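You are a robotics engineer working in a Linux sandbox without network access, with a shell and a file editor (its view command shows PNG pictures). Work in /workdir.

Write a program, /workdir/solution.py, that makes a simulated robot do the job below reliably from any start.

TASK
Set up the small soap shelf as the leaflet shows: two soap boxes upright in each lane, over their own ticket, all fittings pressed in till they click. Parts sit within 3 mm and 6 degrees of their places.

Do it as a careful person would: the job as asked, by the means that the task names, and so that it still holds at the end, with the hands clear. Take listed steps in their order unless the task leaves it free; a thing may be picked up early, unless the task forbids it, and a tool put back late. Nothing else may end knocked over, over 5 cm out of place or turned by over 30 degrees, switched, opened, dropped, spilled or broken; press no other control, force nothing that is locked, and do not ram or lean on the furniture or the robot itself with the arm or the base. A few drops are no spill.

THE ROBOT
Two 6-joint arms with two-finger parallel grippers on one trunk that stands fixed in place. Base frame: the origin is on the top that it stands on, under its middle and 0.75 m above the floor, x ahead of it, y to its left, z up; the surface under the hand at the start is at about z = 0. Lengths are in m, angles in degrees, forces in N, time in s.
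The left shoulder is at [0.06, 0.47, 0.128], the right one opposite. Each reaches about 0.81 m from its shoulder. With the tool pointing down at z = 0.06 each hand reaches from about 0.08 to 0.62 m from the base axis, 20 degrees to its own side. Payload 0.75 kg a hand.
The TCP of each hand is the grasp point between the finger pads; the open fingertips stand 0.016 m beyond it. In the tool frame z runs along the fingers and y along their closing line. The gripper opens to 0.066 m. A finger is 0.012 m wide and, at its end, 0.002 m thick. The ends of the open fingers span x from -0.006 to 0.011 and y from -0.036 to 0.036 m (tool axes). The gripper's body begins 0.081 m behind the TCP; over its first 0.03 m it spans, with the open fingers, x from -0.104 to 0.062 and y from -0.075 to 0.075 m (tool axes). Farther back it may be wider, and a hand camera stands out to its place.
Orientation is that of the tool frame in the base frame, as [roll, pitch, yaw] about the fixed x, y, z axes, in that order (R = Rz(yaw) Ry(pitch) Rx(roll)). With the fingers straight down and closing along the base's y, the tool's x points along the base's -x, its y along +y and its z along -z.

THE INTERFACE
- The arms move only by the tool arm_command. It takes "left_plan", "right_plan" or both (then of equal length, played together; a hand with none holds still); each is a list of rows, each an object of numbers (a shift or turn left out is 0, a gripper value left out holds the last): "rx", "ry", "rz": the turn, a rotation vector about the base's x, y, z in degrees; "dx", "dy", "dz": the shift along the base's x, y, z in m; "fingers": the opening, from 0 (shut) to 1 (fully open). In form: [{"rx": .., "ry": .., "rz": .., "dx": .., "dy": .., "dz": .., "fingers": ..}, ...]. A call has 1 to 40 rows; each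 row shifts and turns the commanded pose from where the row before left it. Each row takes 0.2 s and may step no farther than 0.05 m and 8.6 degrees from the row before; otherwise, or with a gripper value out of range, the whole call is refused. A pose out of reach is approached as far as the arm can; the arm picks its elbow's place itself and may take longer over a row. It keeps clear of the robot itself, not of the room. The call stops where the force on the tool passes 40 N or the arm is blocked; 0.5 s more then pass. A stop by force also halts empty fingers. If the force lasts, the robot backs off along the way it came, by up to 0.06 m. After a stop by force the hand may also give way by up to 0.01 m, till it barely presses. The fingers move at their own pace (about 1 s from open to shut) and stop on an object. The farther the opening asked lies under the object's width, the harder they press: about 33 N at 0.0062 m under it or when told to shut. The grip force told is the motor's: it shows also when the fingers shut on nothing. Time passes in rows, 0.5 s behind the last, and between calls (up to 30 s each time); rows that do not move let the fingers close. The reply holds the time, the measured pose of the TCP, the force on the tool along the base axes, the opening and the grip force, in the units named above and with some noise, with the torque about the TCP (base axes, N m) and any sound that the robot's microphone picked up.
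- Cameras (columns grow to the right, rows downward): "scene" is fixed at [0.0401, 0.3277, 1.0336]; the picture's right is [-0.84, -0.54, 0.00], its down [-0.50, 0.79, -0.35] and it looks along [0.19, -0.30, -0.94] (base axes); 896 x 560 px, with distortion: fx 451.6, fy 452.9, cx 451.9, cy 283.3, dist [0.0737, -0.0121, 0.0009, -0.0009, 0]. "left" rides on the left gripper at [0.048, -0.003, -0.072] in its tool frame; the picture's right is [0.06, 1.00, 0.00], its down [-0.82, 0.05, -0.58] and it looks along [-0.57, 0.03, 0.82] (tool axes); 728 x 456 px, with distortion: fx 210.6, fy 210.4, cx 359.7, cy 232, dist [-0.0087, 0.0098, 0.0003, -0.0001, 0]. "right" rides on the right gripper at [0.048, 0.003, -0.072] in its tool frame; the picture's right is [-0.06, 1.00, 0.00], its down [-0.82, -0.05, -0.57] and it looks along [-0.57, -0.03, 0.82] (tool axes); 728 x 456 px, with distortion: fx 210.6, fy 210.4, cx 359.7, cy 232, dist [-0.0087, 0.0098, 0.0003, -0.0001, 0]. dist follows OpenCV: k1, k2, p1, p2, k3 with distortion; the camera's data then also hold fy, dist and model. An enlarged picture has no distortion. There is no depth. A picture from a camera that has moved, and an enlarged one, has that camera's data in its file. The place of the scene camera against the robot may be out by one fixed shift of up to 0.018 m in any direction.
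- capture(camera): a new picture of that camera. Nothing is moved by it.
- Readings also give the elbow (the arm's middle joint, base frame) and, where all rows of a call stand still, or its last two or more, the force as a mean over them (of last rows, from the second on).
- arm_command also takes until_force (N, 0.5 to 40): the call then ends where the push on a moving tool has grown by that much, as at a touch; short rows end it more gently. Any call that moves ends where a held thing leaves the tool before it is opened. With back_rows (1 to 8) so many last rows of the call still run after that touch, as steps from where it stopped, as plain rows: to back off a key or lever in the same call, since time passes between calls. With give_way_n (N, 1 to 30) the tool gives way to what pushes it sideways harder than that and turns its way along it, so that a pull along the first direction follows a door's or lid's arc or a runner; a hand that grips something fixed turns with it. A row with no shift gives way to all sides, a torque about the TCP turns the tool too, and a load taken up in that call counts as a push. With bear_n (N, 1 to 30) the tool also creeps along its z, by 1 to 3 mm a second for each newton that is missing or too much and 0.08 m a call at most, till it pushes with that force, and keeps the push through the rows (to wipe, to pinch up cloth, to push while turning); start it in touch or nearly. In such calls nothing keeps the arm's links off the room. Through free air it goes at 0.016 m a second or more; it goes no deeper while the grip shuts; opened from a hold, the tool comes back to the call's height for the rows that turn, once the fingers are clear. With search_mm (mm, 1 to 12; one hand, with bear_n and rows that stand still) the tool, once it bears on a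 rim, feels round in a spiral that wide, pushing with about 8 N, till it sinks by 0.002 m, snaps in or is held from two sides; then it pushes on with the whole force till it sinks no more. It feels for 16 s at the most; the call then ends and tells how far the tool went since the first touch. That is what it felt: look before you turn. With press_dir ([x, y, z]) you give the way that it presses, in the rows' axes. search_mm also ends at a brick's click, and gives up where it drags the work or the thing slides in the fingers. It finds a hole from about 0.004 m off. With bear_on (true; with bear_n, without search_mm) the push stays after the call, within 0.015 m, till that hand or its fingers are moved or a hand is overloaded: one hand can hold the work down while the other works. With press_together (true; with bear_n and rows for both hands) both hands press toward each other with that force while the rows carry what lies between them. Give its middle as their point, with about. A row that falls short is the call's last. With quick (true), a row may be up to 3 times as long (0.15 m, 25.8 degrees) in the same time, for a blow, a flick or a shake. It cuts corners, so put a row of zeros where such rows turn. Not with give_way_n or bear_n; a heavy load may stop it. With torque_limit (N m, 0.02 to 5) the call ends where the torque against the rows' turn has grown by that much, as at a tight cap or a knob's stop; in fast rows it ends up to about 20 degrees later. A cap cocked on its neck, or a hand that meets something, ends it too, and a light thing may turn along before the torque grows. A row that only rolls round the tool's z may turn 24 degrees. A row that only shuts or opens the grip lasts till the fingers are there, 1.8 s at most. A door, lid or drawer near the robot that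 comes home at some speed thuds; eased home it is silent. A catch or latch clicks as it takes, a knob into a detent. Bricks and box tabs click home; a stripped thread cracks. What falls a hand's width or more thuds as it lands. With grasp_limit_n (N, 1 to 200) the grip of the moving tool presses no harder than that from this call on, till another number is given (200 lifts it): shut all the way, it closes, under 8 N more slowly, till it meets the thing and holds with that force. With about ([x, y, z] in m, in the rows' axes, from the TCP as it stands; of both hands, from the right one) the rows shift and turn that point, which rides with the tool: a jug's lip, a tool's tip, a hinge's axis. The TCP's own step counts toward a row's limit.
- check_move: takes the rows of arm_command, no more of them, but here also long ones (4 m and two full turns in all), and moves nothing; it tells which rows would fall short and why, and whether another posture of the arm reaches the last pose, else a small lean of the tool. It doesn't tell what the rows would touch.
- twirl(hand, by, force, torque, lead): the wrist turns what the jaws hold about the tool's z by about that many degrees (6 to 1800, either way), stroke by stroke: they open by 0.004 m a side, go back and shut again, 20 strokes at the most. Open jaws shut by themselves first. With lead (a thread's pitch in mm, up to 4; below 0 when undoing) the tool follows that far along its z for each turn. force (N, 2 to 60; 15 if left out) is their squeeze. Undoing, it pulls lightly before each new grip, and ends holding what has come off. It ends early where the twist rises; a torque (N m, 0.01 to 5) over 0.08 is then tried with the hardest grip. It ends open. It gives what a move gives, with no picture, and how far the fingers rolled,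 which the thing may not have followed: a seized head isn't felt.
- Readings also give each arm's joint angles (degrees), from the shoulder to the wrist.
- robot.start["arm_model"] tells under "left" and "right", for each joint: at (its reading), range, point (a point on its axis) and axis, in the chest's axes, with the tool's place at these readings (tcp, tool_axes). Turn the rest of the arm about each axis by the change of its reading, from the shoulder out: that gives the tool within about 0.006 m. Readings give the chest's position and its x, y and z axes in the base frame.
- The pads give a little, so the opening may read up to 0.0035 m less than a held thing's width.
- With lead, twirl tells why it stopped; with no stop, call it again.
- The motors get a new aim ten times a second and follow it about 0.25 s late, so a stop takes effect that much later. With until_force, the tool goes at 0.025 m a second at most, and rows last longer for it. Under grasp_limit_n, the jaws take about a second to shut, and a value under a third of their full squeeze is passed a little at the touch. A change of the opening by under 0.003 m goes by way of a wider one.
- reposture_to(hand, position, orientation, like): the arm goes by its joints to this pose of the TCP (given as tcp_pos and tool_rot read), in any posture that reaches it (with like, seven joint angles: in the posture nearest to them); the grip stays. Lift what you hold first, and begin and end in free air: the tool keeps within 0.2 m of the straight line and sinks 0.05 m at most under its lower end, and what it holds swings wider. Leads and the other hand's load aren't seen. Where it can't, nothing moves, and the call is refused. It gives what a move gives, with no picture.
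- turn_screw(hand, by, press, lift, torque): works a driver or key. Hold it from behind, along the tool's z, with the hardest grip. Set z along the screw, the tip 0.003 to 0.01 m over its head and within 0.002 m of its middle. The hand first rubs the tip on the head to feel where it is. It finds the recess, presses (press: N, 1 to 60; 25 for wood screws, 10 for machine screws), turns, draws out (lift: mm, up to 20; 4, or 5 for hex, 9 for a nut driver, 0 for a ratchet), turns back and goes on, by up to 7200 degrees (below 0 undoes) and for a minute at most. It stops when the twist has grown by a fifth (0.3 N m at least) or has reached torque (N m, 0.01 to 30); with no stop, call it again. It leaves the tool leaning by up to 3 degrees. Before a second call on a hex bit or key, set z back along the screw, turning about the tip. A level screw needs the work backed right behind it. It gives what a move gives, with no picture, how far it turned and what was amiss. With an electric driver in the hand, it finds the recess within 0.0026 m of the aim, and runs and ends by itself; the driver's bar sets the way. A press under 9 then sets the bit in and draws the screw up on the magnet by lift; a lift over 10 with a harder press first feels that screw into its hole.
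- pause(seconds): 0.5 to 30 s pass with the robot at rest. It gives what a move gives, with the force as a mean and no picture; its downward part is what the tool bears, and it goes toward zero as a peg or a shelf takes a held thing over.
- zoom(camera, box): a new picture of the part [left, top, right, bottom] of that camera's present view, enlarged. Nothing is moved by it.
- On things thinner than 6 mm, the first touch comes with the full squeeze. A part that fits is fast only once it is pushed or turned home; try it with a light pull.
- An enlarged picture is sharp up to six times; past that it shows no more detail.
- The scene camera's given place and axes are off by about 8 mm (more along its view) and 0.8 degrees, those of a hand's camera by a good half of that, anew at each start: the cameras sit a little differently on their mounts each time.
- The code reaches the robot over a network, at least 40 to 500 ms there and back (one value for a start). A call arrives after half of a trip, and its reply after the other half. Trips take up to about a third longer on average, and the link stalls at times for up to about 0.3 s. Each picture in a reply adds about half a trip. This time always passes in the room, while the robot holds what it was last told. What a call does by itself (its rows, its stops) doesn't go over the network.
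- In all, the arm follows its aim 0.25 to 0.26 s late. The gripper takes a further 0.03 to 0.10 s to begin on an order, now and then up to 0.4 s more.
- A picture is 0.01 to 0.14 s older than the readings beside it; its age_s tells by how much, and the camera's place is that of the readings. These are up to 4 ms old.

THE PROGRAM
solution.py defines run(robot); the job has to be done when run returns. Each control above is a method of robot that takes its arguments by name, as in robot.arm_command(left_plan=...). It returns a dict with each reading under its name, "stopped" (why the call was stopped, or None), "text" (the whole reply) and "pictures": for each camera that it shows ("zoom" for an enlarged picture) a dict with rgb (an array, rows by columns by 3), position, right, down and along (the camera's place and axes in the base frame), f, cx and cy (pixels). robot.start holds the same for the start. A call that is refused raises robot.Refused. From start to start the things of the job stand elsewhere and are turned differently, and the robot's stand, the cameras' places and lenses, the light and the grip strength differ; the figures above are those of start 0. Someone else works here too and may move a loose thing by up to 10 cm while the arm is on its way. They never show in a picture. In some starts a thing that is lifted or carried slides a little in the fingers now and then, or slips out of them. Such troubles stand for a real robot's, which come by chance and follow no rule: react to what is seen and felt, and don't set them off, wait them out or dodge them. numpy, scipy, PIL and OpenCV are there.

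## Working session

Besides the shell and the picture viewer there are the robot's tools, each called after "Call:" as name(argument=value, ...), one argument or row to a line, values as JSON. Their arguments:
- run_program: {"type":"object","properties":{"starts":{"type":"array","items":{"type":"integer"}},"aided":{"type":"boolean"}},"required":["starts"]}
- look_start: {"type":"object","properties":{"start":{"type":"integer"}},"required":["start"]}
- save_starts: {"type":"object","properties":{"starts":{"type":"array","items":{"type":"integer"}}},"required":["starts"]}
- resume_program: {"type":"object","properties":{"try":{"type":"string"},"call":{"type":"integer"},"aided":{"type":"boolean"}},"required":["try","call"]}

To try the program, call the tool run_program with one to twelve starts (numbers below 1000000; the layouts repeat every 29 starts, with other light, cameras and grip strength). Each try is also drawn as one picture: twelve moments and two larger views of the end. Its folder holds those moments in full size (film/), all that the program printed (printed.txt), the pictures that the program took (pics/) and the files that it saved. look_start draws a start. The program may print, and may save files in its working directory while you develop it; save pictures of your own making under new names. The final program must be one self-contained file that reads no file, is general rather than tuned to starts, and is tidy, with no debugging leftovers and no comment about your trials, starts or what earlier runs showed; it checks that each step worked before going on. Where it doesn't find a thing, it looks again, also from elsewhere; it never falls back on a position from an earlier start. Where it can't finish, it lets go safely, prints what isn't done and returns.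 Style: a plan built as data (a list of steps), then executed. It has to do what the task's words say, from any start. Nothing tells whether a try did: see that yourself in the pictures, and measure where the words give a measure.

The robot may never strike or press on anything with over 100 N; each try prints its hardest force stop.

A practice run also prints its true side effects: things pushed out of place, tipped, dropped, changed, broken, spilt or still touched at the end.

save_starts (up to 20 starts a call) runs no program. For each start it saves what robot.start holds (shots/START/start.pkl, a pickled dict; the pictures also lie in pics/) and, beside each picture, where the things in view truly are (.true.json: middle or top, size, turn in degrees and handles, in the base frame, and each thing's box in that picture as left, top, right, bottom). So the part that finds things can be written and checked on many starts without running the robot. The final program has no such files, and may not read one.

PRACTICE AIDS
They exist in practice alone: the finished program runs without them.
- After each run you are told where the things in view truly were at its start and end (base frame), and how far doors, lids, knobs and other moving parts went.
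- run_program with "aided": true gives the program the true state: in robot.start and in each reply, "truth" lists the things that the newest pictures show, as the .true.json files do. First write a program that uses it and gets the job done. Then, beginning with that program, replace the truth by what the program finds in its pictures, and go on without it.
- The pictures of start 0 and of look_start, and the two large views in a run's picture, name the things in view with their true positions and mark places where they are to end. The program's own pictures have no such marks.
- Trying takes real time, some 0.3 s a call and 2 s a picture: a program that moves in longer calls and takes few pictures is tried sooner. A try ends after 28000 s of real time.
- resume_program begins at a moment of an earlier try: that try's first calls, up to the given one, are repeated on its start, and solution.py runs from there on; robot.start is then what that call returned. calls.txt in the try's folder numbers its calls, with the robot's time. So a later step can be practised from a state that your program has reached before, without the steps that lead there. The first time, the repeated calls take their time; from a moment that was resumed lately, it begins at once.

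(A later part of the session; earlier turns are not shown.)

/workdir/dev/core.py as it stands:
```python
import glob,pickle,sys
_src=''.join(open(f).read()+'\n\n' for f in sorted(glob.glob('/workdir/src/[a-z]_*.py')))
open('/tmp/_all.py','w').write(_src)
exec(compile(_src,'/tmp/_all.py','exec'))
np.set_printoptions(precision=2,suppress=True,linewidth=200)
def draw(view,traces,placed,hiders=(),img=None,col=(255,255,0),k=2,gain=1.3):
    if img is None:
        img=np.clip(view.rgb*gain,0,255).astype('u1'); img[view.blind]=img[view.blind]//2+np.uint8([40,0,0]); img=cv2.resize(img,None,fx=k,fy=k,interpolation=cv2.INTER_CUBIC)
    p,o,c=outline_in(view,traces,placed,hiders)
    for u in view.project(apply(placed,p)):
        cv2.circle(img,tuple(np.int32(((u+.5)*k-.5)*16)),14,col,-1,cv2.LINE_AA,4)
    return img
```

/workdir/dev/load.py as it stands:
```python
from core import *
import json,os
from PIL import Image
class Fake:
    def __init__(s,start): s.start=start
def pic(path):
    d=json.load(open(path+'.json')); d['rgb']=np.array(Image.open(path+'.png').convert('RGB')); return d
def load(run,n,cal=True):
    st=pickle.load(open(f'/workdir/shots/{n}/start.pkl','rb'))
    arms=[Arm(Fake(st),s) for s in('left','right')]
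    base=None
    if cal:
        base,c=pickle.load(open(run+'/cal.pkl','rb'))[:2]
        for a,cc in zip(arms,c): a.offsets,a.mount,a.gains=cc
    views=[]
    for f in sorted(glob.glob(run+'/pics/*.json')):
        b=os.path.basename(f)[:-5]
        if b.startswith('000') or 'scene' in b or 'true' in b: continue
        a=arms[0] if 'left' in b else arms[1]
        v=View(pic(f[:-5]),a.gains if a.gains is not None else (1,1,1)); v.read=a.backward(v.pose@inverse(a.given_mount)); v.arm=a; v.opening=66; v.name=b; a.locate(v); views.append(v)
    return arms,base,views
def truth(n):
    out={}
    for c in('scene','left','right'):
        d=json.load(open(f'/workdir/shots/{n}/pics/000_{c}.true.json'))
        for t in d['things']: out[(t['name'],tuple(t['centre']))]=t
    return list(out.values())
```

```bash
cd /workdir; cat src/c_vision.py src/e_base.py src/g_world.py
```

```text
# ---------------------------------------------------------------- pictures

NEAREST = 55 * MM           # what is nearer to a camera is no use for measuring
TABLE = (-0.15, -0.09)
HUES = {"blue": (137, 28, 0.08), "lavender": (65, 28, 0.15), "red": (-2, 20, 0.2),
        "orange": (-51, 14, 0.2), "yellow": (-78, 5, 0.28), "olive": (-100, 10, 0.18)}


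class View:
    """A picture without distortion, with the pose of the camera that took it."""

    def __init__(self, picture, balance=(1, 1, 1)):
        rgb = np.ascontiguousarray(picture["rgb"])
        self.focal = np.array([picture["f"], picture.get("fy", picture["f"])], float)
        self.centre = np.array([picture["cx"], picture["cy"]], float) - 0.5
        if "dist" in picture:
            lens = np.c_[np.diag(np.r_[self.focal, 1])[:, :2], np.r_[self.centre, 1]]
            rgb = cv2.undistort(rgb, lens, np.array(picture["dist"], float))
        self.raw, self.balance = rgb, np.float32(balance)
        self.size = np.array(rgb.shape[1::-1])
        axes = np.array([picture[k] for k in ("right", "down", "along")], float).T
        self.pose = pose(picture["position"], Rotation.from_matrix(axes).as_matrix())
        self.blind = self.empty

    @property
    def empty(self):
        return ~self.raw.any(2)

    @property
    @functools.lru_cache(8)
    def rgb(self):
        return cv2.GaussianBlur(self.raw.astype(np.float32), (0, 0), 0.6) * self.balance

    def pixels(self, points):
        """Where points given in the camera's frame show."""
        return points[..., :2] / np.maximum(points[..., 2:], 0.005) * self.focal + self.centre

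    def project(self, points):
        return self.pixels(apply(inverse(self.pose), points))

    def rays(self, pixels):
        xy = (np.asarray(pixels, float) - self.centre) / self.focal
        return np.concatenate([xy, np.ones(xy.shape[:-1] + (1,))], -1) @ self.pose[:3, :3].T

    def ground(self, pixels, height=0.0):
        """The points at some height that show at these pixels."""
        rays = self.rays(pixels)
        return self.pose[:3, 3] + rays * (height - self.pose[2, 3]) / np.minimum(rays[..., 2:], -0.02)

    def sees(self, pixels):
        inside = ((pixels > 2) & (pixels < self.size - 3)).all(-1)
        return inside & ~pick_pixels(self.blind, pixels)

    def paint(self, bodies, corner=(0, 0), size=None, scale=1.0):
        """The silhouette of some placed shapes, as a mask of the picture or of a window in it."""
        mask = np.zeros((self.size if size is None else size)[::-1], np.uint8)
        for shape, placed in bodies:
            to_camera = inverse(self.pose) @ placed
            for solid in shape.solids:
                corners = ahead(apply(to_camera, solid.corners))
                if len(corners):
                    spots = (self.pixels(corners) + 0.5 - corner) * scale - 0.5
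                    cv2.fillConvexPoly(mask, cv2.convexHull(np.int32(spots * 16)), 1, shift=4)
        return mask

    @functools.lru_cache(16)
    def map(self, colour):
        return likeness(self.rgb, colour)

    @functools.lru_cache(200)
    def packed_mask(self, colour):
        return np.packbits(coloured(self.rgb, colour))

    def mask(self, colour):
        return np.unpackbits(self.packed_mask(colour), count=self.blind.size).reshape(self.blind.shape) > self.blind


def ahead(corners, near=0.01):
    """The corners of a convex solid, cut off just in front of the camera."""
    front, back = corners[corners[:, 2] > near], corners[corners[:, 2] <= near]
    if not len(back):
        return front
    share = (front[:, None, 2:] - near) / (front[:, None, 2:] - back[:, 2:])
    return np.vstack([front, (front[:, None] + (back - front[:, None]) * share).reshape(-1, 3)])


def pick_pixels(image, pixels):
    at = np.clip(np.rint(pixels), 0, np.array(image.shape[1::-1]) - 1).astype(int)
    return image[at[..., 1], at[..., 0]]


def sample(image, pixels):
    return cv2.remap(image, pixels.astype(np.float32), None, cv2.INTER_LINEAR,
                     borderMode=cv2.BORDER_REPLICATE)


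def chroma(rgb):
    """Red and blue against green, which shade leaves alone."""
    level = np.log(rgb + np.float32(4))
    return level[..., 0] - level[..., 1], level[..., 2] - level[..., 1]


def white_balance(rgb):
    """Gains that give the table, which fills much of the picture, its own colour."""
    red, blue = chroma(rgb.astype(np.float32))
    table = (rgb[..., 1] > 50) & (abs(red + 0.22) < 0.16) & (abs(blue + 0.12) < 0.16)
    if table.mean() < 0.03:
        return np.ones(3)
    return np.exp([TABLE[0] - np.median(red[table]), 0, TABLE[1] - np.median(blue[table])])


def likeness(rgb, colour):
    """A map that is higher on things of this colour than on what lies round them."""
    level = np.log(rgb.sum(2) + 15)
    if colour == "bright":
        return level * 1.2
    red, blue = chroma(rgb)
    if colour == "white":
        return level * 1.2 + np.clip(red + 0.5 * blue, -0.3, 0) * 4
    hue, half, least = HUES[colour]
    turned = (red + 0.07 + 1j * (blue + 0.05)) * np.complex64(np.exp(-1j * hue * DEG))
    strong = np.clip(turned.real / least - 1, 0, 1)
    aside = np.abs(turned.imag) - turned.real * np.float32(np.tan(half * DEG))
    return strong * np.clip(1 - aside / 0.05, 0, 1) * np.clip((rgb.max(2) - 18) / 15, 0, 1)


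def coloured(rgb, colour):
    """The pixels that have this colour."""
    if colour in HUES:
        return likeness(rgb, colour) > 0.4
    red, blue = chroma(rgb)
    if colour == "table":
        return (red < -0.075) & (red > -0.33) & (abs(blue - 0.6 * red) < 0.075)
    return (abs(red) < 0.07) & (abs(blue + 0.07) < 0.075) & (rgb[..., 1] > 75)


def grown(mask, pixels):
    return cv2.dilate(np.uint8(mask), np.ones((2 * pixels + 1,) * 2, np.uint8)) > 0


# ---------------------------------------------------------------- fitting shapes to edges

@dataclass
class Fit:
    pose: np.ndarray          # of the thing, in the frame of the view's pose
    support: float            # share of its visible outline that was found
    count: int                # outline points found
    weight: np.ndarray        # information about a twist in the thing's own frame


def outline_in(view, traces, placed, hiders):
    """The visible outline: points and outward directions in the thing's frame, and their colours.

    Other things hide it where they stand in front, or behind it in its own colour."""
    eye = apply(inverse(placed), view.pose[:3, 3])
    found = [(point, out, np.full(len(point), colour)) for point, out, colour in traces(eye)]
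    point, out, colour = (np.concatenate(column) for column in zip(*found))
    world = apply(placed, point)
    keep = view.sees(view.project(world)) & (np.linalg.norm(point - eye, axis=1) > NEAREST)
    for other in hiders:
        back = inverse(other.pose)
        origin = apply(back, view.pose[:3, 3])
        rays = apply(back, world[keep]) - origin
        begins = other.kind.shape.entry(origin, rays, 0.7 * MM)
        keep[keep] = np.where(colour[keep] == other.kind.colour, np.isinf(begins),
                              begins > 1 - 1.5 * MM / np.linalg.norm(rays, axis=1))
    return point[keep], out[keep], colour[keep]


def image_normals(view, to_camera, point, out):
    """Pixels of outline points, the edge's unit normal there and pixels per metre along it."""
    at = apply(to_camera, point)
    plane = unit(np.cross(at, np.cross(out @ to_camera[:3, :3].T, at)))
    normal = unit(plane[:, :2] / view.focal)
    return view.pixels(at), normal, view.focal[0] / np.maximum(at[:, 2], 0.01)


def find_edges(view, pixels, normal, colours, reach):
    """How far along each normal the colour falls off, and whether it clearly does."""
    steps = np.arange(-reach - 2.5, reach + 2.6, 0.5)
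    line = pixels[:, None] + normal[:, None] * steps[:, None]
    side = normal[:, None, ::-1] * [1, -1]
    fall = np.zeros((len(pixels), len(steps) - 4))
    for colour in set(colours):
        rows = colours == colour
        values = sum(sample(view.map(colour), line[rows] + k * side[rows]) for k in (-1, 0, 1)) / 3
        fall[rows] = values[:, :-4] - values[:, 4:]
    rgb = sum(sample(view.rgb, line + k * side) for k in (-1, 0, 1))
    contrast = np.linalg.norm(rgb[:, :-4] - rgb[:, 4:], axis=2)
    steps = steps[2:-2]
    peak = (fall >= np.roll(fall, 1, 1)) & (fall >= np.roll(fall, -1, 1)) & (np.abs(steps) <= reach)
    merit = peak * np.minimum(fall, 0.5) * (1 - 0.6 * (steps / (reach + 1.5)) ** 2)
    merit *= view.sees(line[:, 2:-2])
    best = merit.argmax(1)
    rows = np.arange(len(best))
    clear = merit[rows, best] > 0.07
    near = np.abs(np.arange(len(steps)) - best[:, None]) <= 2
    best = np.clip((contrast * near * (fall > 0)).argmax(1), 1, len(steps) - 2)
    left, mid, right = (contrast[rows, best + k] for k in (-1, 0, 1))
    nudge = np.clip(0.5 * (left - right) / np.minimum(left - 2 * mid + right, -1e-6), -0.5, 0.5)
    return steps[best] + 0.5 * nudge, clear


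def pixel_rates(view, to_camera, point, normal):
    """How far each point moves along its normal (pixels) for a twist in the thing's frame."""
    at = apply(to_camera, point)
    scaled = normal * view.focal / at[:, 2:]
    rate = np.c_[scaled, -(scaled * at[:, :2]).sum(1) / at[:, 2]] @ to_camera[:3, :3]
    return np.c_[rate, np.cross(point, rate)]


def spread(shift, turn, frame=None, about=(0, 0, 0)):
    """Information for these deviations along and about the axes of frame, turning about a point."""
    sigma = np.r_[np.broadcast_to(shift, 3), np.broadcast_to(turn, 3)]
    axes = np.eye(3) if frame is None else frame
    change = np.kron(np.eye(2), axes)
    change[:3, 3:] = axes @ np.cross(np.eye(3), about).T
    return change.T @ np.diag(sigma ** -2.0) @ change


def edges_in(view, traces, placed, hiders, reach, swell):
    """Outline points, the edges that a picture has near them, and what is known of those."""
    point, out, colours = outline_in(view, traces, placed, hiders)
    if len(point) >= 12:
        pixels, normal, scale = image_normals(view, inverse(view.pose) @ placed, point, out)
        reach = float(np.ceil(np.clip(reach * MM * np.median(scale), 2, 40)))
        offset, clear = find_edges(view, pixels + normal * swell, normal, colours, reach)
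        return view, point, pixels + normal * (offset[:, None] + swell), normal, clear, reach, scale


def fit_edges(views, traces, start, prior, hiders=(), reaches=(3, 2, 1.2, 0.8)):
    """Refine a pose so that the outline meets the pictures' edges; reaches are in mm.

    Blur and shade make a thing look a little larger or smaller all round, which is fitted too."""
    placed, swell = start, 0.0
    prior = np.pad(prior, (0, 1)) + np.diag([0] * 6 + [0.5 ** -2])
    for far in reaches:
        found = [edges for view in views if (edges := edges_in(view, traces, placed, hiders, far, swell))]
        if not found:
            return Fit(start, 0.0, 0, np.zeros((6, 6)))
        for width in (1.5, 1.0, 0.7, 0.6):
            weight, pull, met = 0, prior @ np.r_[to_twist(inverse(placed) @ start), -swell], []
            for view, point, edge, normal, clear, reach, scale in found:
                to_camera = inverse(view.pose) @ placed
                error = ((edge - view.pixels(apply(to_camera, point))) * normal).sum(1) - swell
                trust = clear * np.maximum(1 - (error / (width * reach + 0.3)) ** 2, 0) ** 2 / (1 + 0.5 * reach) ** 2
                rates = np.c_[pixel_rates(view, to_camera, point, normal), np.ones(len(point))]
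                weight, pull = weight + (rates.T * trust) @ rates, pull + (rates.T * trust) @ error
                met += list(clear & (np.abs(error) < np.maximum(1.0, 0.4 * MM * scale)))
            change = np.linalg.solve(weight + prior, pull)
            placed, swell = placed @ from_twist(change[:6]), swell + change[6]
    return Fit(placed, np.mean(met), sum(met), weight[:6, :6])


def slide_to_edges(views, traces, start, hiders=(), reach=20 * MM, turn=6 * DEG, step=1.5 * MM):
    """The level shift and turn of a pose that best lays its outline on the pictures' edges."""
    probes = []
    for view in views:
        point, out, colours = outline_in(view, traces, start, hiders)
        every = len(point) * len(views) // 300 + 1
        for colour in set(colours[::every]):
            own = np.flatnonzero(colours[::every] == colour) * every
            _, normal, scale = image_normals(view, inverse(view.pose) @ start, point[own], out[own])
            probes.append((view, view.map(colour), apply(start, point[own]),
                           normal * np.maximum(1.5, 0.7 * step * scale)[:, None]))
    if not probes:
        return start
    points = np.vstack([probe[2] for probe in probes])
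    pivot = points.mean(0)
    arm = np.linalg.norm(points - pivot, axis=1).max()
    steps = np.arange(-round(reach / step), round(reach / step) + 1) * step
    grid = np.array([(x, y, 0) for x in steps for y in steps if np.hypot(x, y) <= reach * 1.01])
    best = (-np.inf, start)
    for angle in np.linspace(-turn, turn, 2 * int(np.ceil(turn * arm / step / 1.5)) + 1):
        turned = pose(pivot, rot_z(angle)) @ pose(-pivot)
        score, shifts = np.zeros(len(grid)), grid @ rot_z(yaw_of(start) + angle).T
        for view, levels, world, across in probes:
            at = view.project(apply(turned, world)[None] + shifts[:, None])
            fall = sample(levels, at - across) - sample(levels, at + across)
            score += (np.clip(fall, -0.6, 0.6) * view.sees(at)).sum(1)
        k = score.argmax()
        if score[k] > best[0]:
            best = (score[k], pose(shifts[k]) @ turned @ start)
    return best[1]
# ---------------------------------------------------------------- the base, and calibration by it

def locate_base(view, guess, reach, slots=SLOTS, hiders=()):
    """Fit the base in one picture, starting from a guess that may be off by reach."""
    traces = base_traces(slots)
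    if reach > 4 * MM:
        guess = slide_to_edges([view], traces, guess, hiders, reach, min(reach * 4, 8 * DEG),
                               max(reach / 12, 1.5 * MM))
    reaches = (8, 6, 4, 3, 2, 1.2, 0.8) if reach > 15 * MM else (3, 2, 1.2, 0.8)
    eye = apply(inverse(guess), view.pose[:3, 3])
    return fit_edges([view], traces, guess, spread(reach / 2, reach * 2, about=eye), hiders, reaches)


def search_base(views):
    """The empty base's pose, by matching its pattern to the pictures as seen from above."""
    cell = 4 * MM
    grid = np.stack(np.meshgrid(np.arange(-0.12, 0.76, cell), np.arange(-0.6, 0.6, cell), [DECK * MM],
                                indexing="ij"), -1)[:, :, 0]
    u, v = np.abs(np.mgrid[-47:48, -47:48] * cell / MM)
    pattern = np.float32((u < 164) & (v < 94)) - 2 * ((u < 152) & (v < 82))
    u, v = np.mgrid[-47:48, -47:48] * cell / MM
    for middle_u, middle_v, wide, long in SLOTS:
        pattern[(abs(u - middle_u) < wide / 2) & (abs(v - middle_v) < long / 2)] = 1.5
    pattern = np.float32(pattern - pattern.sum() / np.count_nonzero(pattern) * (pattern != 0))
    turned = {yaw: cv2.warpAffine(pattern, cv2.getRotationMatrix2D((47, 47), yaw, 1), (95, 95))
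              for yaw in range(0, 360, 5)}
    matches = []
    for view in views:
        pixels = view.project(grid)
        level = sample(view.map("bright"), pixels)
        seen = view.sees(pixels) & (np.linalg.norm(grid - view.pose[:3, 3], axis=-1) < 0.5)
        around = cv2.blur(level * seen, (15, 15)) / (cv2.blur(np.float32(seen), (15, 15)) + 1e-3)
        relief = np.float32(np.clip((level - around) * 4, -1, 1) * seen)
        scores = {yaw: cv2.filter2D(relief, -1, kernel) for yaw, kernel in turned.items()}
        yaw = max(scores, key=lambda angle: scores[angle].max())
        x, y, _ = grid.reshape(-1, 3)[scores[yaw].argmax()]
        matches.append((scores[yaw].max(), view, flat(x, y, yaw * DEG)))
    fits = [locate_base(view, guess @ flat(0, 0, turn), 24 * MM)
            for _, view, guess in sorted(matches, key=lambda m: -m[0])[:3] for turn in (0, np.pi)]
    best = max(fits, key=lambda fit: fit.count * fit.support ** 3)
    if best.support < 0.7:
        raise Trouble("the base is not to be seen")
    return flat(*best.pose[:2, 3], yaw_of(best.pose))


def calibrate(arms, base, sightings):
    """Set the arms' joint offsets and camera mounts so that all sightings of the base agree.

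    A sighting is a picture, the base's pose in its camera and a weight. Returns the base's pose."""
    scale = np.r_[np.tile([3 * DEG] * 6 + [3 * MM] * 3 + [0.5 * DEG] * 3, 2), 0.1, 0.1, 0.5]

    def misses(values):
        values = values * scale
        for arm, own in zip(arms, values[:24].reshape(2, 12)):
            arm.offsets, arm.mount = own[:6], arm.given_mount @ from_twist(own[6:])
        placed = base @ flat(*values[24:])
        return np.array([weight @ to_twist(inverse(
            view.arm.forward(view.read + view.arm.offsets) @ view.arm.mount @ seen) @ placed)
            for view, seen, weight in sightings]), placed

    def residuals(values):
        miss = misses(values)[0]
        return np.r_[(miss / (1 + (miss ** 2).sum(1, keepdims=True) / 30) ** 0.25).ravel(), values]

    return misses(least_squares(residuals, np.zeros(27), max_nfev=25).x)[1]


def sighting(view, fit):
    eye = apply(inverse(fit.pose), view.pose[:3, 3])
    doubt = (np.linalg.inv(fit.weight / 4 + spread(0.1, 1.0))
             + np.linalg.inv(spread(0.7 * MM, 0.15 * DEG, about=eye)))
    return view, inverse(view.pose) @ fit.pose, np.linalg.cholesky(np.linalg.inv(doubt)).T
# ---------------------------------------------------------------- what stands on the table

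CELL = 5 * MM
CELL_X, CELL_Y, CELL_Z = (np.arange(*span, CELL) for span in ((-0.06, 0.86), (-0.7, 0.86), (0, 0.15)))
CELLS = np.stack(np.meshgrid(CELL_X, CELL_Y, [0.0], indexing="ij"), -1)[:, :, 0]
STAND = Shape(
    [prism(arc((0, 0), 55, 0, 315, 8), (0, 60), 2), block((-200, 32), both(32), (0, 600))]
    + [solid for y in both(SHOULDER[1] / MM) for solid in (
        prism(arc((SHOULDER[0] / MM, y), 108, 22.5, 337.5, 8), (0, 22), 2),
        prism(arc((SHOULDER[0] / MM, y), 96, 22.5, 337.5, 8), (0, 160), 2))], spacing=12 * MM)


def room(back, left, foot, span):
    """The two walls, and the leaflet that leans back from its foot (mm)."""
    return Shape([block((back, back + 100), (-900, left), (0, 700)),
                  block((-300, back), (left, left + 100), (0, 700)),
                  prism([(foot, 0), (foot + 140, 265), (back, 265), (back, 0)], span, 1)], spacing=12 * MM)


def table_counts(views, points):
    """In how many pictures the table shows at each point, or behind it."""
    counts = np.zeros(points.shape[:-1], int)
    for view in views:
        pixels = view.project(points)
        near = np.linalg.norm(points - view.pose[:3, 3], axis=-1) < 0.7
        counts += near & view.sees(pixels) & pick_pixels(~grown(~view.mask("table"), 1), pixels)
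    return counts


def bare_cells(views):
    return cv2.morphologyEx(np.uint8(table_counts(views, CELLS) > 0), cv2.MORPH_OPEN, np.ones((3, 3))) > 0


class World:
    """The room, the base and the parts, as far as they are known."""

    def __init__(self):
        self.room = room(630, 585, 440, (-300, 350))        # the space that is safe until it is seen
        self.base, self.things = None, []
        self.clutter = np.zeros((0, 3))
        self.mishaps = []                                   # the tool's poses at which a move has failed

    @property
    def fixed(self):
        base = [] if self.base is None else [(BASE, self.base)]
        return [(self.room, np.eye(4)), (STAND, np.eye(4))] + base

    @property
    def loose(self):
        return [thing for thing in self.things if not thing.fitted]

    def near(self, point, besides=None, reach=0.2):
        return [thing for thing in self.things
                if thing is not besides and np.linalg.norm(thing.middle - point) < reach]

    def add(self, thing):
        """Take in a part that is found late, and so was taken for clutter."""
        self.things.append(thing)
        self.clutter = self.clutter[thing.kind.shape.distance(apply(inverse(thing.pose), self.clutter)) > 0.03]

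    def having(self, things):
        other = copy.copy(self)
        other.things = things
        return other

    def at_turn_of(self, kind):
        """The last step for a kind of part, and the world as it will be by then."""
        index = max(k for k, step in enumerate(PLAN) if step.kind is kind)
        left = [thing for thing in self.loose if any(step.kind is thing.kind for step in PLAN[index:])]
        return PLAN[index], self.having(
            left + [Thing(step.kind, self.base @ step.seat, True) for step in PLAN[:index]])

    def measure_room(self, views):
        """The walls and the leaflet stand where the bare table ends."""
        bare = bare_cells(views)
        left = np.median(np.where(bare, CELL_Y, 0).max(1)[(CELL_X > 0.25) & (CELL_X < 0.6)])
        ends = np.where(bare, CELL_X[:, None], 0).max(0)
        within = (CELL_Y > -0.45) & (CELL_Y < left - 0.05)
        back = np.percentile(ends[within], 75)
        short = np.r_[0, within & (ends < back - 0.1), 0]
        runs = np.flatnonzero(np.diff(short)).reshape(-1, 2)
        first, last = max(runs, key=lambda run: run[1] - run[0], default=(0, 1))
        self.room = room(back / MM, left / MM, np.percentile(ends[first:last], 70) / MM,
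                         CELL_Y[[first, last]] / MM)

    def measure_clutter(self, views):
        """Whatever else hides the table is in the way too."""
        bodies = self.fixed + [thing.body for thing in self.things]
        hidden = np.zeros(CELLS.shape[:2], int)
        for view in views:
            pixels = view.project(CELLS)
            hidden += view.sees(pixels) & ~pick_pixels(grown(view.paint(bodies), 3), pixels)
        spots = CELLS[cv2.morphologyEx(np.uint8((hidden > 1) & ~bare_cells(views)), cv2.MORPH_OPEN,
                                       np.ones((2, 2))) > 0]
        for shape, placed in bodies:
            spots = spots[shape.distance(apply(inverse(placed), spots + (0, 0, CELL))) > 0.02]
        self.clutter = (spots[:, None] + CELL_Z[:, None] * (0, 0, 1)).reshape(-1, 3)
        self.carve(views)

    def carve(self, views):
        """There is no clutter where a view of the table passes, and none that floats."""
        points = self.clutter[table_counts(views, self.clutter) == 0]
        cells = tuple(np.rint((points - CELLS[0, 0]) / CELL).astype(int).T)
        filled = np.zeros((len(CELL_X), len(CELL_Y), len(CELL_Z)), bool)
        filled[cells] = True
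        heaps = label(filled, np.ones((3, 3, 3)))[0]
        self.clutter = points[np.isin(heaps[cells], heaps[..., 0])]

    def clearance(self, body, ignore=None, table=True):
        """How much room a placed shape has beyond the margin that each neighbour calls for."""
        shape, placed = body
        margins = zip(self.fixed, (10 * MM, 8 * MM, 1 * MM))
        margins = [*margins, *((thing.body, (1 if thing.fitted else 4) * MM)
                               for thing in self.things if thing is not ignore)]
        least = min(gap(body, other) - margin for other, margin in margins)
        if table:
            least = min(least, apply(placed, shape.corners)[:, 2].min() - 2 * MM)
        near = self.clutter[(np.abs(self.clutter - placed[:3, 3]) < 0.2).all(1)]
        return min(least, shape.nearest(apply(inverse(placed), near), 0.03) - 6 * MM)

    def arm_clearance(self, arm, q, opening, ignore=None, held=None):
        """The same for an arm, whose gripper must also keep off its links.

        With held, the part that is ignored is in the hand, at that pose in the tool's frame."""
        tool, (elbow, corner) = arm.forward(q), arm.elbow(q)
        wrist = tool[:3, 3] - tool[:3, 2] * HAND
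        links = np.vstack([np.linspace(arm.shoulder, elbow, 10),
                           np.linspace(elbow, wrist + unit(elbow - wrist) * 0.105, 8)])
        hand = gripper(opening)
        bodies = [(hand, tool)] + ([] if held is None else [(ignore.kind.shape, tool @ held)])
        return min(*(self.clearance(body, ignore) for body in bodies),
                   self.room.nearest(np.r_[links, [corner]], 0.1) - 0.045,
                   hand.nearest(apply(inverse(tool), links), 0.1) - 0.025)
```

```bash
cd /workdir; cat dev/tr.py; cat dev/devtools.py; python3 dev/tr.py 037_start42 'box' all | head -150
```

```text
import sys,re
run,pat=sys.argv[1:3]
for blk in open(f'/workdir/runs/{run}/log.txt').read().split('\n#'):
    if re.search(pat,blk.split('\n')[0]) and ('TROUBLE' in blk or len(sys.argv)>3):
        L=blk.split('\n'); i=[k for k,l in enumerate(L) if 'gripped' in l]
        L=L[:2]+L[i[0]:] if i and not any('TROUBLE' in l for l in L[:i[0]]) else L
        print('\n'.join(l[:150].rstrip() for l in L))
from load import *
import core,time
KIND={k.name:k for k in KINDS}
def tw(a,b): return to_twist(inverse(a)@b)/[MM,MM,MM,DEG,DEG,DEG]
def f1(a): return '['+' '.join('%.1f'%x for x in a)+']'
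def slant(T): return round(np.degrees(np.arccos(min(1,-T[2,2]))))
class Dev:
    job=None; n=0; f=None; frame=np.eye(4); truth=None; tbase=None
    def true(s,thing,p):
        if not s.truth: return ''
        T=s.truth['things'] if isinstance(s.truth,dict) else s.truth
        for t in T:
            if 'base' in t['name']: s.tbase=flat(*t['centre'][:2],t['yaw']*DEG)
        if s.tbase is None: return ''
        p=s.tbase@inverse(s.job.world.base)@p; m=apply(p,thing.kind.shape.middle)
        T=[t for t in T if thing.kind.name.split()[-1] in t['name']]
        if not T: return ' | no truth'
        t=min(T,key=lambda t:np.linalg.norm(m-t['centre']))
        if np.linalg.norm(m-t['centre'])>.04: return ' | far'
        return f" | true-mine {f1((t['centre']-m)@p[:3,:3]/MM)} yaw {((t['yaw']-yaw_of(p)/DEG+90)%(180 if thing.kind.two_faced else 360)-90):.1f} tilt {t['tilt']} vs {np.degrees(np.arccos(min(1,p[2,2]))):.1f}"
    def log(s,*a):
        if s.f is None: s.f=open('log.txt','w')
        print(*a,file=s.f,flush=True)
    def save(s,tag,img): cv2.imwrite(f'v{s.n:02d}{tag}.jpg',img[:,:,::-1])
    def move(s,job,step,m):
        s.n+=1; s.job=job; s.frame=job.world.base
        s.log(f'#{s.n} call {s.calls()} t={m.arm.reply["t"]:.0f} {step} {m.arm.side} {"final" if m.step else "RELAY to "+f1(m.way[-1][:3,3]/MM)} from {f1(m.thing.middle/MM)} tips {m.hold.grip.tips} slant {slant(m.thing.pose@m.hold.tool)}/{slant(m.way[-1]@m.hold.tool)}')
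        s.dump(job)
        for t in job.world.things: t.logged=1
    def calls(s): return getattr(s.job.arms[0].robot,'n','?')
    def dump(s,job):
        w=job.world
        pickle.dump(dict(base=w.base,arms=[(a.offsets,a.mount,a.gains,a.aim) for a in job.arms],things=[(t.kind.name,t.pose,t.fitted) for t in w.things],room=[x.corners for x in w.room.solids],clutter=w.clutter.astype('f4'),done=[PLAN.index(d) for d in job.done]),open(f'state{s.calls()}.pkl','wb'))
    def seen(s,view,job,thing,fit):
        s.log(f'  seen {fit.support:.2f} {fit.count} {f1(tw(thing.pose,fit.pose))}'+s.true(thing,fit.pose)); s.save('a',draw(view,thing.kind.traces,fit.pose,job.world.near(thing.middle,thing)))
    def held(s,view,load,fit):
        pickle.dump(dict(side=load.arm.side,kind=load.thing.kind.name,pose=load.pose,tool=view.tool,cam=view.pose,opening=view.opening,gains=load.arm.gains,truth=s.truth,base=s.job.world.base,grip=(load.grip.axis,load.grip.tips),rgb=cv2.imencode('.png',np.uint8(np.clip(view.raw*view.balance+.5,0,255)))[1],focal=view.focal,centre=view.centre,empty=np.packbits(view.empty)),open(f'held{s.calls()}.pkl','wb'))
        s.log(f'  held {fit.support:.2f} {fit.count} {f1(tw(view.tool@load.pose,fit.pose))} open {load.arm.opening:.1f}'+s.true(load.thing,fit.pose)); s.img=draw(view,load.thing.kind.traces,fit.pose); s.save('b',s.img)
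    def base(s,view,job,traces,fit):
        at=np.eye(4); at[:3,3]=apply(inverse(job.world.base),view.tool[:3,3])*(1,1,0)
        s.log(f'  base {fit.support:.2f} {fit.count} {f1(tw(job.world.base@at,fit.pose@at))}'); s.save('b',draw(view,lambda eye:traces,fit.pose,(),img=s.img,col=(255,0,255)))
    def moved(s,arm,tool,heard=''):
        R=s.frame[:3,:3]; s.log(f'    at {f1((apply(arm.tool,TIPS)-apply(tool,TIPS))@R/MM)} {f1(turn_between(tool,arm.tool)@R/DEG)} F {f1(arm.force@R)} {heard.strip()}')
    def world(s,job,views):
        s.log('  world: wanting',[k.name for k in wanting(job.world.things)],[(t.kind.name,f1(t.middle/MM),'up' if t.upright else 'LYING') for t in job.world.things if not t.fitted and getattr(t,'logged',0)==0 or not t.upright])
        for t in job.world.things: t.logged=1
    def trouble(s,job,t):
        s.log(f'  TROUBLE at call {s.calls()}: {t}; open {job.busy.opening:.1f} tips {f1(apply(job.busy.tool,TIPS)/MM)}')
        if getattr(s,'stop',0): raise SystemExit
    def gripped(s,arm,grip): s.log(f'  gripped {arm.opening:.1f} of {grip.width} F {arm.reply[arm.side+"_grip_force"]}')
    def check(s,view,job,thing,seen):
        s.log(f'  check {seen:.2f}'+s.true(thing,thing.pose)); s.save('c',draw(view,thing.kind.traces,thing.pose,job.world.near(thing.middle,thing)))
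DEV=core.DEV=Dev()
class Counted:
    def __init__(s,robot,n=0): s.r=robot; s.n=n; s.start=robot.start; s.Refused=robot.Refused; s.rec=open('rec.pkl','wb')
    def __getattr__(s,k):
        def call(**kw):
            s.n+=1; t0=time.time(); r=getattr(s.r,k)(**kw)
            pickle.dump((s.n,k,kw,{a:b for a,b in r.items() if a not in('pictures','text')},[(a.aim,) for a in DEV.job.arms] if DEV.job else 0,time.time()-t0),s.rec); s.rec.flush()
            if r.get('truth'): DEV.truth=r['truth']
            if 'heard' in r['text'] or r['stopped']: DEV.log('    >> call',s.n,k,(r['stopped'] or '')[:90],r['text'].partition('heard')[2].strip().split('\n')[0])
            return r
        return call
def restore(robot,path,n):
    d=pickle.load(open(path,'rb')); robot.start.setdefault('pictures',{})
    for side in('left','right'): robot.start['pictures'].setdefault(side,{'rgb':np.zeros((4,4,3),'u1')})
    job=Job(Counted(robot,n)); w=job.world; w.base=d['base']
    for a,c in zip(job.arms,d['arms']):
        a.offsets,a.mount,a.gains=c[:3]
        if len(c)>3 and abs(c[3]-a.aim).max()<2*DEG: a.aim=c[3]
        elif n: print('aim differs',a.side,(c[3]-a.aim)/DEG)
    w.things=[Thing(KIND[k],p,f) for k,p,f in d['things']]; w.room=Shape([Solid(c/MM) for c in d['room']],12*MM); w.clutter=d['clutter']; job.focus=w.base[:3,3]; job.done=[PLAN[i] for i in d['done']]
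    DEV.job=job
    return job
Dev.tumbled=lambda s,t,sc:sc>.62 and s.log('    tumbled',t.kind.name,f1(t.middle/MM),f1(t.pose[2,:3]),round(sc,2))
9 call 227 t=343 the lavender box at -84, -18 mm on the base right final from [292.6 -263.3 25.9] tips (0, 0, 30) slant 20/20
  seen 0.99 139 [-2.0 -1.0 -0.3 -0.0 0.0 -0.1] | true-mine [0.1 2.7 0.3] yaw -0.7 tilt 0 vs 0.0
  gripped 29.4 of 30 F 24.0
  held 0.98 96 [0.4 0.0 -0.8 0.1 0.8 0.3] open 29.4 | true-mine [-0.1 1.6 1.3] yaw -0.2 tilt 3 vs 3.7
  base 0.73 511 [-0.3 -0.4 -0.7 -0.0 0.0 -0.1]
    at [0.7 1.1 1.3] [0.2 0.2 -0.2] F [8.9 -5.7 -3.6]
    at [0.4 -0.3 -2.5] [-0.2 -0.1 0.3] F [-2.6 1.7 1.1]
    at [1.5 0.8 -2.0] [-0.1 -0.4 -0.1] F [8.0 -4.5 -2.3]
    at [-1.2 0.1 2.0] [0.1 0.1 -0.2] F [-2.7 1.6 2.0]
    at [0.4 -1.2 -2.8] [-0.2 -0.3 0.1] F [-1.6 1.5 1.4]
    at [-0.4 -0.9 2.4] [-0.2 -0.1 0.2] F [8.0 -4.9 -1.2]
    at [-0.3 -0.8 -3.2] [-0.1 -0.0 0.1] F [-3.9 1.7 1.0]
    at [-1.1 -0.5 3.4] [-0.1 -0.0 0.3] F [10.1 -5.7 -3.4]
    at [0.9 -0.1 -5.0] [-0.5 -0.8 -0.2] F [-3.2 2.0 0.7]
    at [0.0 0.2 -1.3] [-0.4 -0.6 -0.1] F [6.8 -3.4 -2.1]
    at [-1.0 0.9 0.4] [-0.3 -0.2 -0.1] F [-5.2 3.8 7.1]
    at [-1.1 0.9 0.2] [0.0 -0.1 -0.0] F [-5.8 3.9 6.8]
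    at [-0.9 0.8 0.2] [0.0 -0.2 0.1] F [2.9 -2.0 2.6]
    at [-0.4 1.9 2.5] [0.0 -0.2 0.1] F [3.7 -1.8 -2.8] released
  check 0.85 | true-mine [-1.3 0.5 0.0] yaw 0.0 tilt 0 vs 0.0
10 call 255 t=512 the olive box at 0, -18 mm on the base right final from [616.1 -305.9 25.9] tips (0, 0, 30) slant 15/15
  seen 0.90 188 [-1.0 -0.5 -0.4 0.1 0.2 -0.6] | true-mine [-0.7 1.6 0.4] yaw -0.2 tilt 0 vs 0.3
  gripped 29.3 of 30 F 23.4
  held 0.90 147 [-0.3 -0.1 -1.2 -0.1 -0.1 0.1] open 29.3 | true-mine [1.2 -0.7 -0.0] yaw -0.3 tilt 0 vs 0.3
  base 0.81 416 [0.1 -0.5 -0.6 -0.1 0.2 0.0]
    at [-0.1 0.8 -1.8] [-0.0 0.1 0.0] F [3.5 -2.7 -1.3]
    at [0.2 -0.7 2.0] [0.1 0.1 -0.1] F [-0.8 1.7 0.9]
    at [0.2 0.0 0.7] [0.0 0.0 -0.2] F [-0.5 0.3 0.5]
    at [-0.4 -0.3 -0.1] [0.1 0.0 0.0] F [-0.2 0.7 1.3]
    at [-0.9 -0.3 0.4] [-0.1 0.1 0.4] F [0.2 1.1 6.7]
    at [-1.2 -0.3 0.1] [0.0 0.2 0.4] F [3.8 -1.6 8.7]
    at [-1.3 -0.3 0.2] [0.0 0.2 0.4] F [1.8 0.3 6.8]
    at [-1.4 -0.3 0.3] [0.0 0.2 0.4] F [0.2 -0.4 0.0] released
  check 0.82 | true-mine [-3.3 -0.9 0.0] yaw 0.0 tilt 0 vs 0.0
11 call 277 t=550 the orange box at 84, -18 mm on the base right final from [440.3 -220.0 25.9] tips (0, 0, 30) slant 0/0
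  seen 1.00 210 [-0.5 1.1 -0.4 0.1 0.1 -1.7] | true-mine [-0.7 0.3 0.4] yaw -0.0 tilt 0 vs 0.1
  gripped 29.3 of 30 F 24.0
  held 0.95 160 [0.5 -0.0 -0.5 -0.2 0.0 0.4] open 29.3 | true-mine [2.0 -0.4 0.1] yaw -0.4 tilt 0 vs 0.4
  base 0.85 565 [0.8 -0.6 -0.6 -0.1 -0.0 -0.1]
    at [0.8 0.2 -0.4] [0.0 -0.2 0.2] F [-2.4 0.3 0.9]
    at [-0.5 0.5 0.7] [0.0 0.3 -0.2] F [-0.7 -0.3 0.7]
    at [-0.5 -0.2 0.6] [0.2 -0.1 0.1] F [-0.3 0.9 1.4]
    at [-0.4 0.0 -0.7] [-0.1 0.0 -0.1] F [-0.3 -0.1 0.5]
    at [-0.4 0.3 0.2] [0.0 0.0 -0.1] F [-1.8 1.6 7.8]
    at [-0.4 0.3 0.1] [0.0 0.0 -0.1] F [-1.1 1.9 10.9]
    at [-0.4 0.3 0.1] [0.0 0.0 -0.1] F [1.6 -0.6 5.5]
    at [0.1 -0.1 0.7] [-0.1 -0.2 -0.1] F [1.1 -0.3 -0.9] released
  check 0.86 | true-mine [-1.3 -1.4 0.0] yaw -1.0 tilt 0 vs 0.0
12 call 298 t=582 the lavender box at -84, 13.5 mm on the base right RELAY to [180.0 20.0 0.0] from [456.9 -310.0 25.9] tips (0, 0, 30) slant 0/0
  seen 0.89 187 [-1.1 0.9 -0.3 -0.0 0.1 0.2] | true-mine [0.0 1.9 0.3] yaw 0.0 tilt 0 vs 0.1
  gripped 29.3 of 30 F 24.1
  held 0.96 163 [-0.5 -0.1 -1.2 -0.3 0.0 0.1] open 29.3 | true-mine [3.0 -0.5 0.9] yaw -0.3 tilt 0 vs 0.3
    at [0.3 1.2 -1.2] [-0.1 -0.3 0.1] F [4.1 -1.8 -0.5]
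    at [-1.4 -0.1 1.9] [0.0 0.2 0.2] F [-1.0 -0.1 0.8]
    at [-0.7 -0.7 -0.4] [-0.1 0.3 0.0] F [-1.9 -0.2 5.1]
    at [-0.9 -0.7 -0.6] [-0.1 0.4 -0.1] F [1.2 0.4 7.6]
    at [-0.9 -0.7 -0.6] [-0.1 0.4 -0.1] F [-3.4 -0.5 7.8]
    at [-1.2 -0.5 -0.5] [0.0 0.5 -0.1] F [-1.7 -0.2 -0.2] released
13 call 315 t=475 the lavender box at -84, 13.5 mm on the base left final from [180.0 20.0 25.9] tips (0, 0, 38) slant 0/12
  seen 0.95 190 [2.2 1.0 -0.1 -0.4 -0.0 0.1] | true-mine [1.5 -0.5 0.2] yaw -0.3 tilt 0 vs 0.4
  gripped 29.3 of 30 F 23.9
  held 0.95 108 [3.0 0.6 4.1 0.1 -0.2 -0.1] open 29.3 | true-mine [-0.1 -1.5 0.9] yaw -0.3 tilt 12 vs 12.2
  TROUBLE at call 326: the lavender box has slid in the fingers; open 29.3 tips [399.7 83.4 114.7]
  held 0.89 102 [-0.0 0.1 0.0 0.1 -0.0 0.0] open 29.3 | true-mine [-0.8 -1.9 0.8] yaw 0.1 tilt 12 vs 12.3
  base 0.84 442 [-0.3 -1.1 -0.5 0.0 -0.0 -0.3]
    at [-0.9 1.3 -0.3] [0.0 0.1 0.4] F [8.2 9.3 -0.4]
    at [0.6 -0.8 -0.3] [0.0 0.1 0.1] F [4.0 4.5 -0.8]
    at [0.3 2.1 14.7] [1.2 -1.2 0.1] F [5.9 6.9 8.0]
  TROUBLE at call 332: the hand has met something on its way down; open 29.3 tips [393.5 84.0 96.4]
  held 0.98 113 [0.1 -0.3 -0.3 -0.1 0.0 -0.2] open 29.3 | true-mine [0.3 1.1 0.6] yaw 0.4 tilt 12 vs 11.9
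  base 0.86 264 [-0.9 -0.5 -0.8 -0.0 0.1 -0.1]
    at [0.5 -0.2 -1.8] [0.6 -0.4 0.1] F [6.6 7.5 5.4]
    at [4.6 -0.3 9.9] [1.3 -1.6 -0.6] F [9.1 8.2 9.5]
  TROUBLE at call 338: the hand has met something on its way down; open 29.4 tips [390.9 86.6 91.7]
  held 0.96 107 [-3.9 0.1 3.0 -0.4 6.5 -0.3] open 29.4 | true-mine [-1.3 -1.0 -1.2] yaw -0.2 tilt 16 vs 13.2
  TROUBLE at call 342: the lavender box has slid in the fingers; open 29.4 tips [397.0 81.7 109.0]
  held 0.84 81 [-1.1 0.0 -1.2 0.4 1.2 0.0] open 29.4 | true-mine [-0.7 -2.8 -0.5] yaw -0.2 tilt 3 vs 1.2
    at [0.3 -0.1 -0.3] [-0.0 -0.0 -0.1] F [-0.1 0.9 2.2]
    at [-0.3 -0.7 -0.4] [-0.1 -0.0 -0.1] F [0.4 0.8 0.6]
    at [1.3 -0.1 4.9] [0.0 -0.4 -0.1] F [-2.9 -2.9 32.7]
    at [1.6 -0.1 4.8] [0.1 -0.5 -0.0] F [-3.1 -1.1 34.4]
    at [1.8 0.1 4.7] [0.2 -0.5 -0.0] F [-4.4 -1.0 35.4]
    at [2.1 0.4 4.3] [0.3 -0.7 0.1] F [-2.4 -1.0 33.2]
    at [2.1 0.4 4.5] [0.3 -0.7 0.1] F [-0.4 -2.5 16.4]
    at [2.2 1.4 4.5] [0.3 -0.9 -0.0] F [0.6 -0.9 -1.0] released
14 call 354 t=682 the lavender box at -84, 13.5 mm on the base left final from [180.0 260.0 25.9] tips (0, 0, 38) slant 15/19
  seen 0.96 134 [-4.3 0.3 -0.2 0.0 -0.3 0.4] | true-mine [-0.4 -3.9 0.3] yaw -0.6 tilt 0 vs 0.3
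  gripped 29.3 of 30 F 23.9
  held 0.74 62 [-1.1 0.2 0.6 -0.2 1.0 0.0] open 29.3 | true-mine [1.8 0.9 5.5] yaw -0.9 tilt 12 vs 11.9
  base 0.73 246 [-0.1 -0.7 -0.6 -0.1 -0.0 -0.2]
    at [-0.2 -0.3 -1.0] [-0.1 0.4 -0.2] F [1.3 1.7 1.0]
    at [-0.1 0.3 2.6] [-0.0 0.2 -0.2] F [0.7 0.8 2.7]
    at [0.4 -0.1 -1.6] [-0.0 0.0 0.2] F [2.1 2.6 1.0]
    at [0.7 0.5 2.3] [0.1 -0.3 0.2] F [0.6 0.3 1.8]
    at [0.6 0.3 -0.3] [0.1 -0.2 0.0] F [-1.6 -1.1 0.1]
    at [0.0 0.3 0.9] [0.3 -0.1 -0.0] F [0.4 1.0 7.1]
    at [0.3 0.0 0.7] [0.4 -0.1 -0.3] F [1.6 1.6 8.4]
    at [0.4 -0.0 0.6] [0.4 0.0 -0.3] F [-1.1 -2.9 4.5]
    at [0.1 -0.6 1.3] [0.2 0.2 -0.4] F [-3.4 -3.9 -1.8] released
    at [0.5 1.1 0.0] [-0.4 0.0 0.1] F [4.5 6.4 0.1]
    at [1.3 -0.6 1.8] [0.4 -0.2 0.0] F [5.2 6.0 0.1]
    at [0.0 0.4 0.9] [0.5 -0.3 -0.2] F [4.7 6.0 0.2]
    at [-0.4 -0.2 -1.2] [-0.0 0.0 0.1] F [4.7 6.1 0.0]
    at [-0.8 0.5 -0.9] [0.0 -0.1 0.1] F [6.7 6.1 -0.9]
    at [0.8 -0.5 0.3] [0.7 -0.7 0.1] F [-0.8 -1.0 -3.3]
  check 0.77 | true-mine [0.3 2.0 0.0] yaw 3.0 tilt 0 vs 0.0
15 call 384 t=616 the olive box at 0, 13.5 mm on the base right final from [407.7 -453.4 25.9] tips (-28, 0, 40) slant 20/23
  seen 0.96 202 [-1.9 0.3 -0.1 -0.0 0.1 0.0] | true-mine [-2.6 0.3 0.2] yaw -0.8 tilt 0 vs 0.1
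  gripped 29.3 of 30 F 24.2
  held 0.93 126 [0.3 0.5 -0.3 0.2 0.3 0.9] open 29.3 | true-mine [1.5 -0.7 1.1] yaw -0.9 tilt 13 vs 13.0
  base 0.80 237 [-0.8 0.3 -1.3 0.2 0.1 -0.2]
    at [-0.3 0.8 -0.4] [-0.1 -0.2 -0.1] F [-7.5 8.0 -0.4]
    at [1.1 0.5 -0.4] [0.2 -0.2 -0.2] F [-6.9 7.7 -0.2]
    at [1.6 0.5 0.2] [0.0 0.3 0.2] F [-6.7 7.3 -0.7]
    at [0.7 -0.6 0.4] [-0.1 0.2 -0.1] F [-2.7 3.2 -1.3]
    at [1.0 1.2 0.8] [0.6 0.4 -0.1] F [-5.3 6.1 0.5]
    at [1.0 1.0 0.7] [0.9 0.4 0.2] F [-2.8 3.1 0.7]
    at [0.9 0.9 0.9] [1.3 0.5 0.3] F [-5.2 6.0 2.9]
    at [0.8 1.2 1.1] [1.4 0.6 0.2] F [-2.1 2.5 -0.3] released
    at [-0.6 -0.2 0.7] [-0.0 0.1 0.3] F [-0.5 1.5 2.0]
    at [-0.6 0.5 1.7] [0.0 -0.1 0.1] F [-0.1 0.8 1.6]
    at [0.3 -0.3 -0.8] [-0.1 0.2 -0.2] F [-7.8 7.0 -0.8]
    at [0.3 1.2 0.3] [-0.0 0.3 -0.1] F [-6.1 7.2 0.3]
    at [0.5 -0.6 0.4] [-0.0 0.2 -0.1] F [5.6 -4.7 0.6]
  check 0.70 | true-mine [-1.8 0.5 0.0] yaw -1.0 tilt 0 vs 0.0
16 call 413 t=777 the orange box at 84, 13.5 mm on the base right final from [147.1 -116.7 25.9] tips (0, 0, 38) slant 5/13
  seen 1.00 209 [-1.7 -0.1 -0.2 0.1 0.0 -0.1] | true-mine [0.6 2.8 0.3] yaw -0.6 tilt 0 vs 0.1
  gripped 29.3 of 30 F 24.2
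  held 0.93 109 [0.6 0.1 -0.1 -0.1 -0.1 0.0] open 29.3 | true-mine [1.2 0.6 0.8] yaw -0.6 tilt 12 vs 12.0
  base 0.82 435 [1.0 -0.4 -0.8 0.0 -0.1 -0.1]
    at [-0.2 -1.0 0.1] [-0.0 0.0 -0.3] F [-7.8 7.8 0.0]
    at [-1.0 0.0 2.0] [0.3 -0.1 0.5] F [-6.3 5.8 -0.2]
    at [0.1 -0.0 0.1] [-0.1 0.0 0.1] F [-7.0 6.8 -0.1]
    at [0.7 0.3 -0.1] [-0.0 0.1 0.1] F [-6.0 6.5 0.8]
    at [0.7 -0.0 -0.2] [0.4 0.1 0.2] F [-3.1 3.2 1.3]
    at [0.6 0.1 -0.2] [0.4 0.2 0.3] F [-4.5 5.1 2.6]
    at [0.3 0.2 -0.1] [0.5 0.3 0.3] F [1.3 -0.2 -0.8] released
    at [-0.4 -0.6 -0.7] [-0.0 -0.2 0.4] F [-5.7 6.5 0.8]
    at [0.7 0.6 0.1] [0.3 0.0 -0.3] F [-4.9 6.5 -0.5]
    at [-0.5 -0.1 -0.2] [-0.0 0.2 0.1] F [-4.7 3.9 -0.7]
    at [0.3 0.7 -0.6] [-0.1 0.1 -0.0] F [-5.9 6.3 0.8]
    at [-1.5 0.3 2.1] [0.8 0.6 0.0] F [-2.9 3.4 -0.8]
    at [-0.4 0.9 1.2] [0.6 0.9 0.0] F [-5.8 5.3 -0.3]
  check 0.81 | true-mine [-0.8 0.0 0.0] yaw -1.0 tilt 0 vs 0.0
```

```bash
cd /workdir; cat dev/t62.py dev/t67.py; ls runs/037_start42 | head -80
```

```text
from w import *
def timeline(run,i,upto=None):
    step=PLAN[i]; tb=None; last=None; out=[]
    for n,k,kw,r,aims,dt in recs(run+'/rec.pkl'):
        T=r.get('truth') or []; T=T['things'] if isinstance(T,dict) else T
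        for t in T:
            if 'base' in t['name']: tb=flat(*t['centre'][:2],t['yaw']*DEG)
        if tb is None: continue
        for t in T:
            if step.kind.name.split()[-1] not in t['name']: continue
            e=apply(inverse(tb),t['centre'])/MM-step.place-step.kind.shape.middle/MM
            if np.linalg.norm(e)<14:
                cur=(f1(e),t['tilt'],round((t['yaw']-yaw_of(tb)/DEG+90)%180-90))
                if cur!=last: out.append((n,)+cur)
                last=cur
    return out
if __name__=='__main__':
  for run,i in (('032_start14',11),('032_start11',11),('030_start13',11),('030_start13',8),('018_start7',12),('018_start7',9),('017_start0',10),('017_start1',9)):
    print(run,i,*timeline('../runs/'+run,i))
from w import *
def trace(run,n0,n1,name,side):
    job=state(f'{run}/state{n0}.pkl',int(run.split('start')[-1])%29); a=job.arms[side=='right']; W=job.world; tb=None
    for n,k,kw,r,aims,dt in recs(run+'/rec.pkl'):
        T=r.get('truth') or []; T=T['things'] if isinstance(T,dict) else T
        for t in T:
            if 'base' in t['name']: tb=flat(*t['centre'][:2],t['yaw']*DEG)
        if n0<n<=n1:
            if side+'_tcp_pos' in r: a.note(r)
            tool=tb@inverse(W.base)@a.tool; c=[t for t in T if name in t['name']]
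            if c:
                t=min(c,key=lambda t:np.linalg.norm(t['centre']-tool[:3,3]))
                print(n,k[:3],'tcp',f1(tool[:3,3]/MM),'part in tool',f1(apply(inverse(tool),t['centre'])/MM),'tilt',t['tilt'],'open %.0f'%a.opening,'q',f1(a.joints/DEG))
if __name__=='__main__': trace('../runs/'+sys.argv[1],int(sys.argv[2]),int(sys.argv[3]),*sys.argv[4:])
calls.txt
film
film.png
held109.pkl
held128.pkl
held148.pkl
held179.pkl
held197.pkl
held217.pkl
held238.pkl
held266.pkl
held287.pkl
held308.pkl
held326.pkl
held329.pkl
held336.pkl
held342.pkl
held345.pkl
held364.pkl
held395.pkl
held423.pkl
held453.pkl
held476.pkl
held493.pkl
held514.pkl
held533.pkl
held553.pkl
held573.pkl
held592.pkl
held612.pkl
held630.pkl
held639.pkl
held92.pkl
log.txt
pics
printed.txt
rec.pkl
solution.py
state118.pkl
state137.pkl
state155.pkl
state168.pkl
state186.pkl
state207.pkl
state227.pkl
state255.pkl
state277.pkl
state298.pkl
state315.pkl
state354.pkl
state384.pkl
state413.pkl
state441.pkl
state465.pkl
state483.pkl
state504.pkl
state522.pkl
state542.pkl
state562.pkl
state581.pkl
state601.pkl
state620.pkl
state81.pkl
state99.pkl
v01a.jpg
v01b.jpg
v02a.jpg
v02b.jpg
v03a.jpg
v03b.jpg
v04a.jpg
v04b.jpg
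v05a.jpg
v06a.jpg
v06b.jpg
v07a.jpg
v07b.jpg
v08a.jpg
v08b.jpg
v09a.jpg
```

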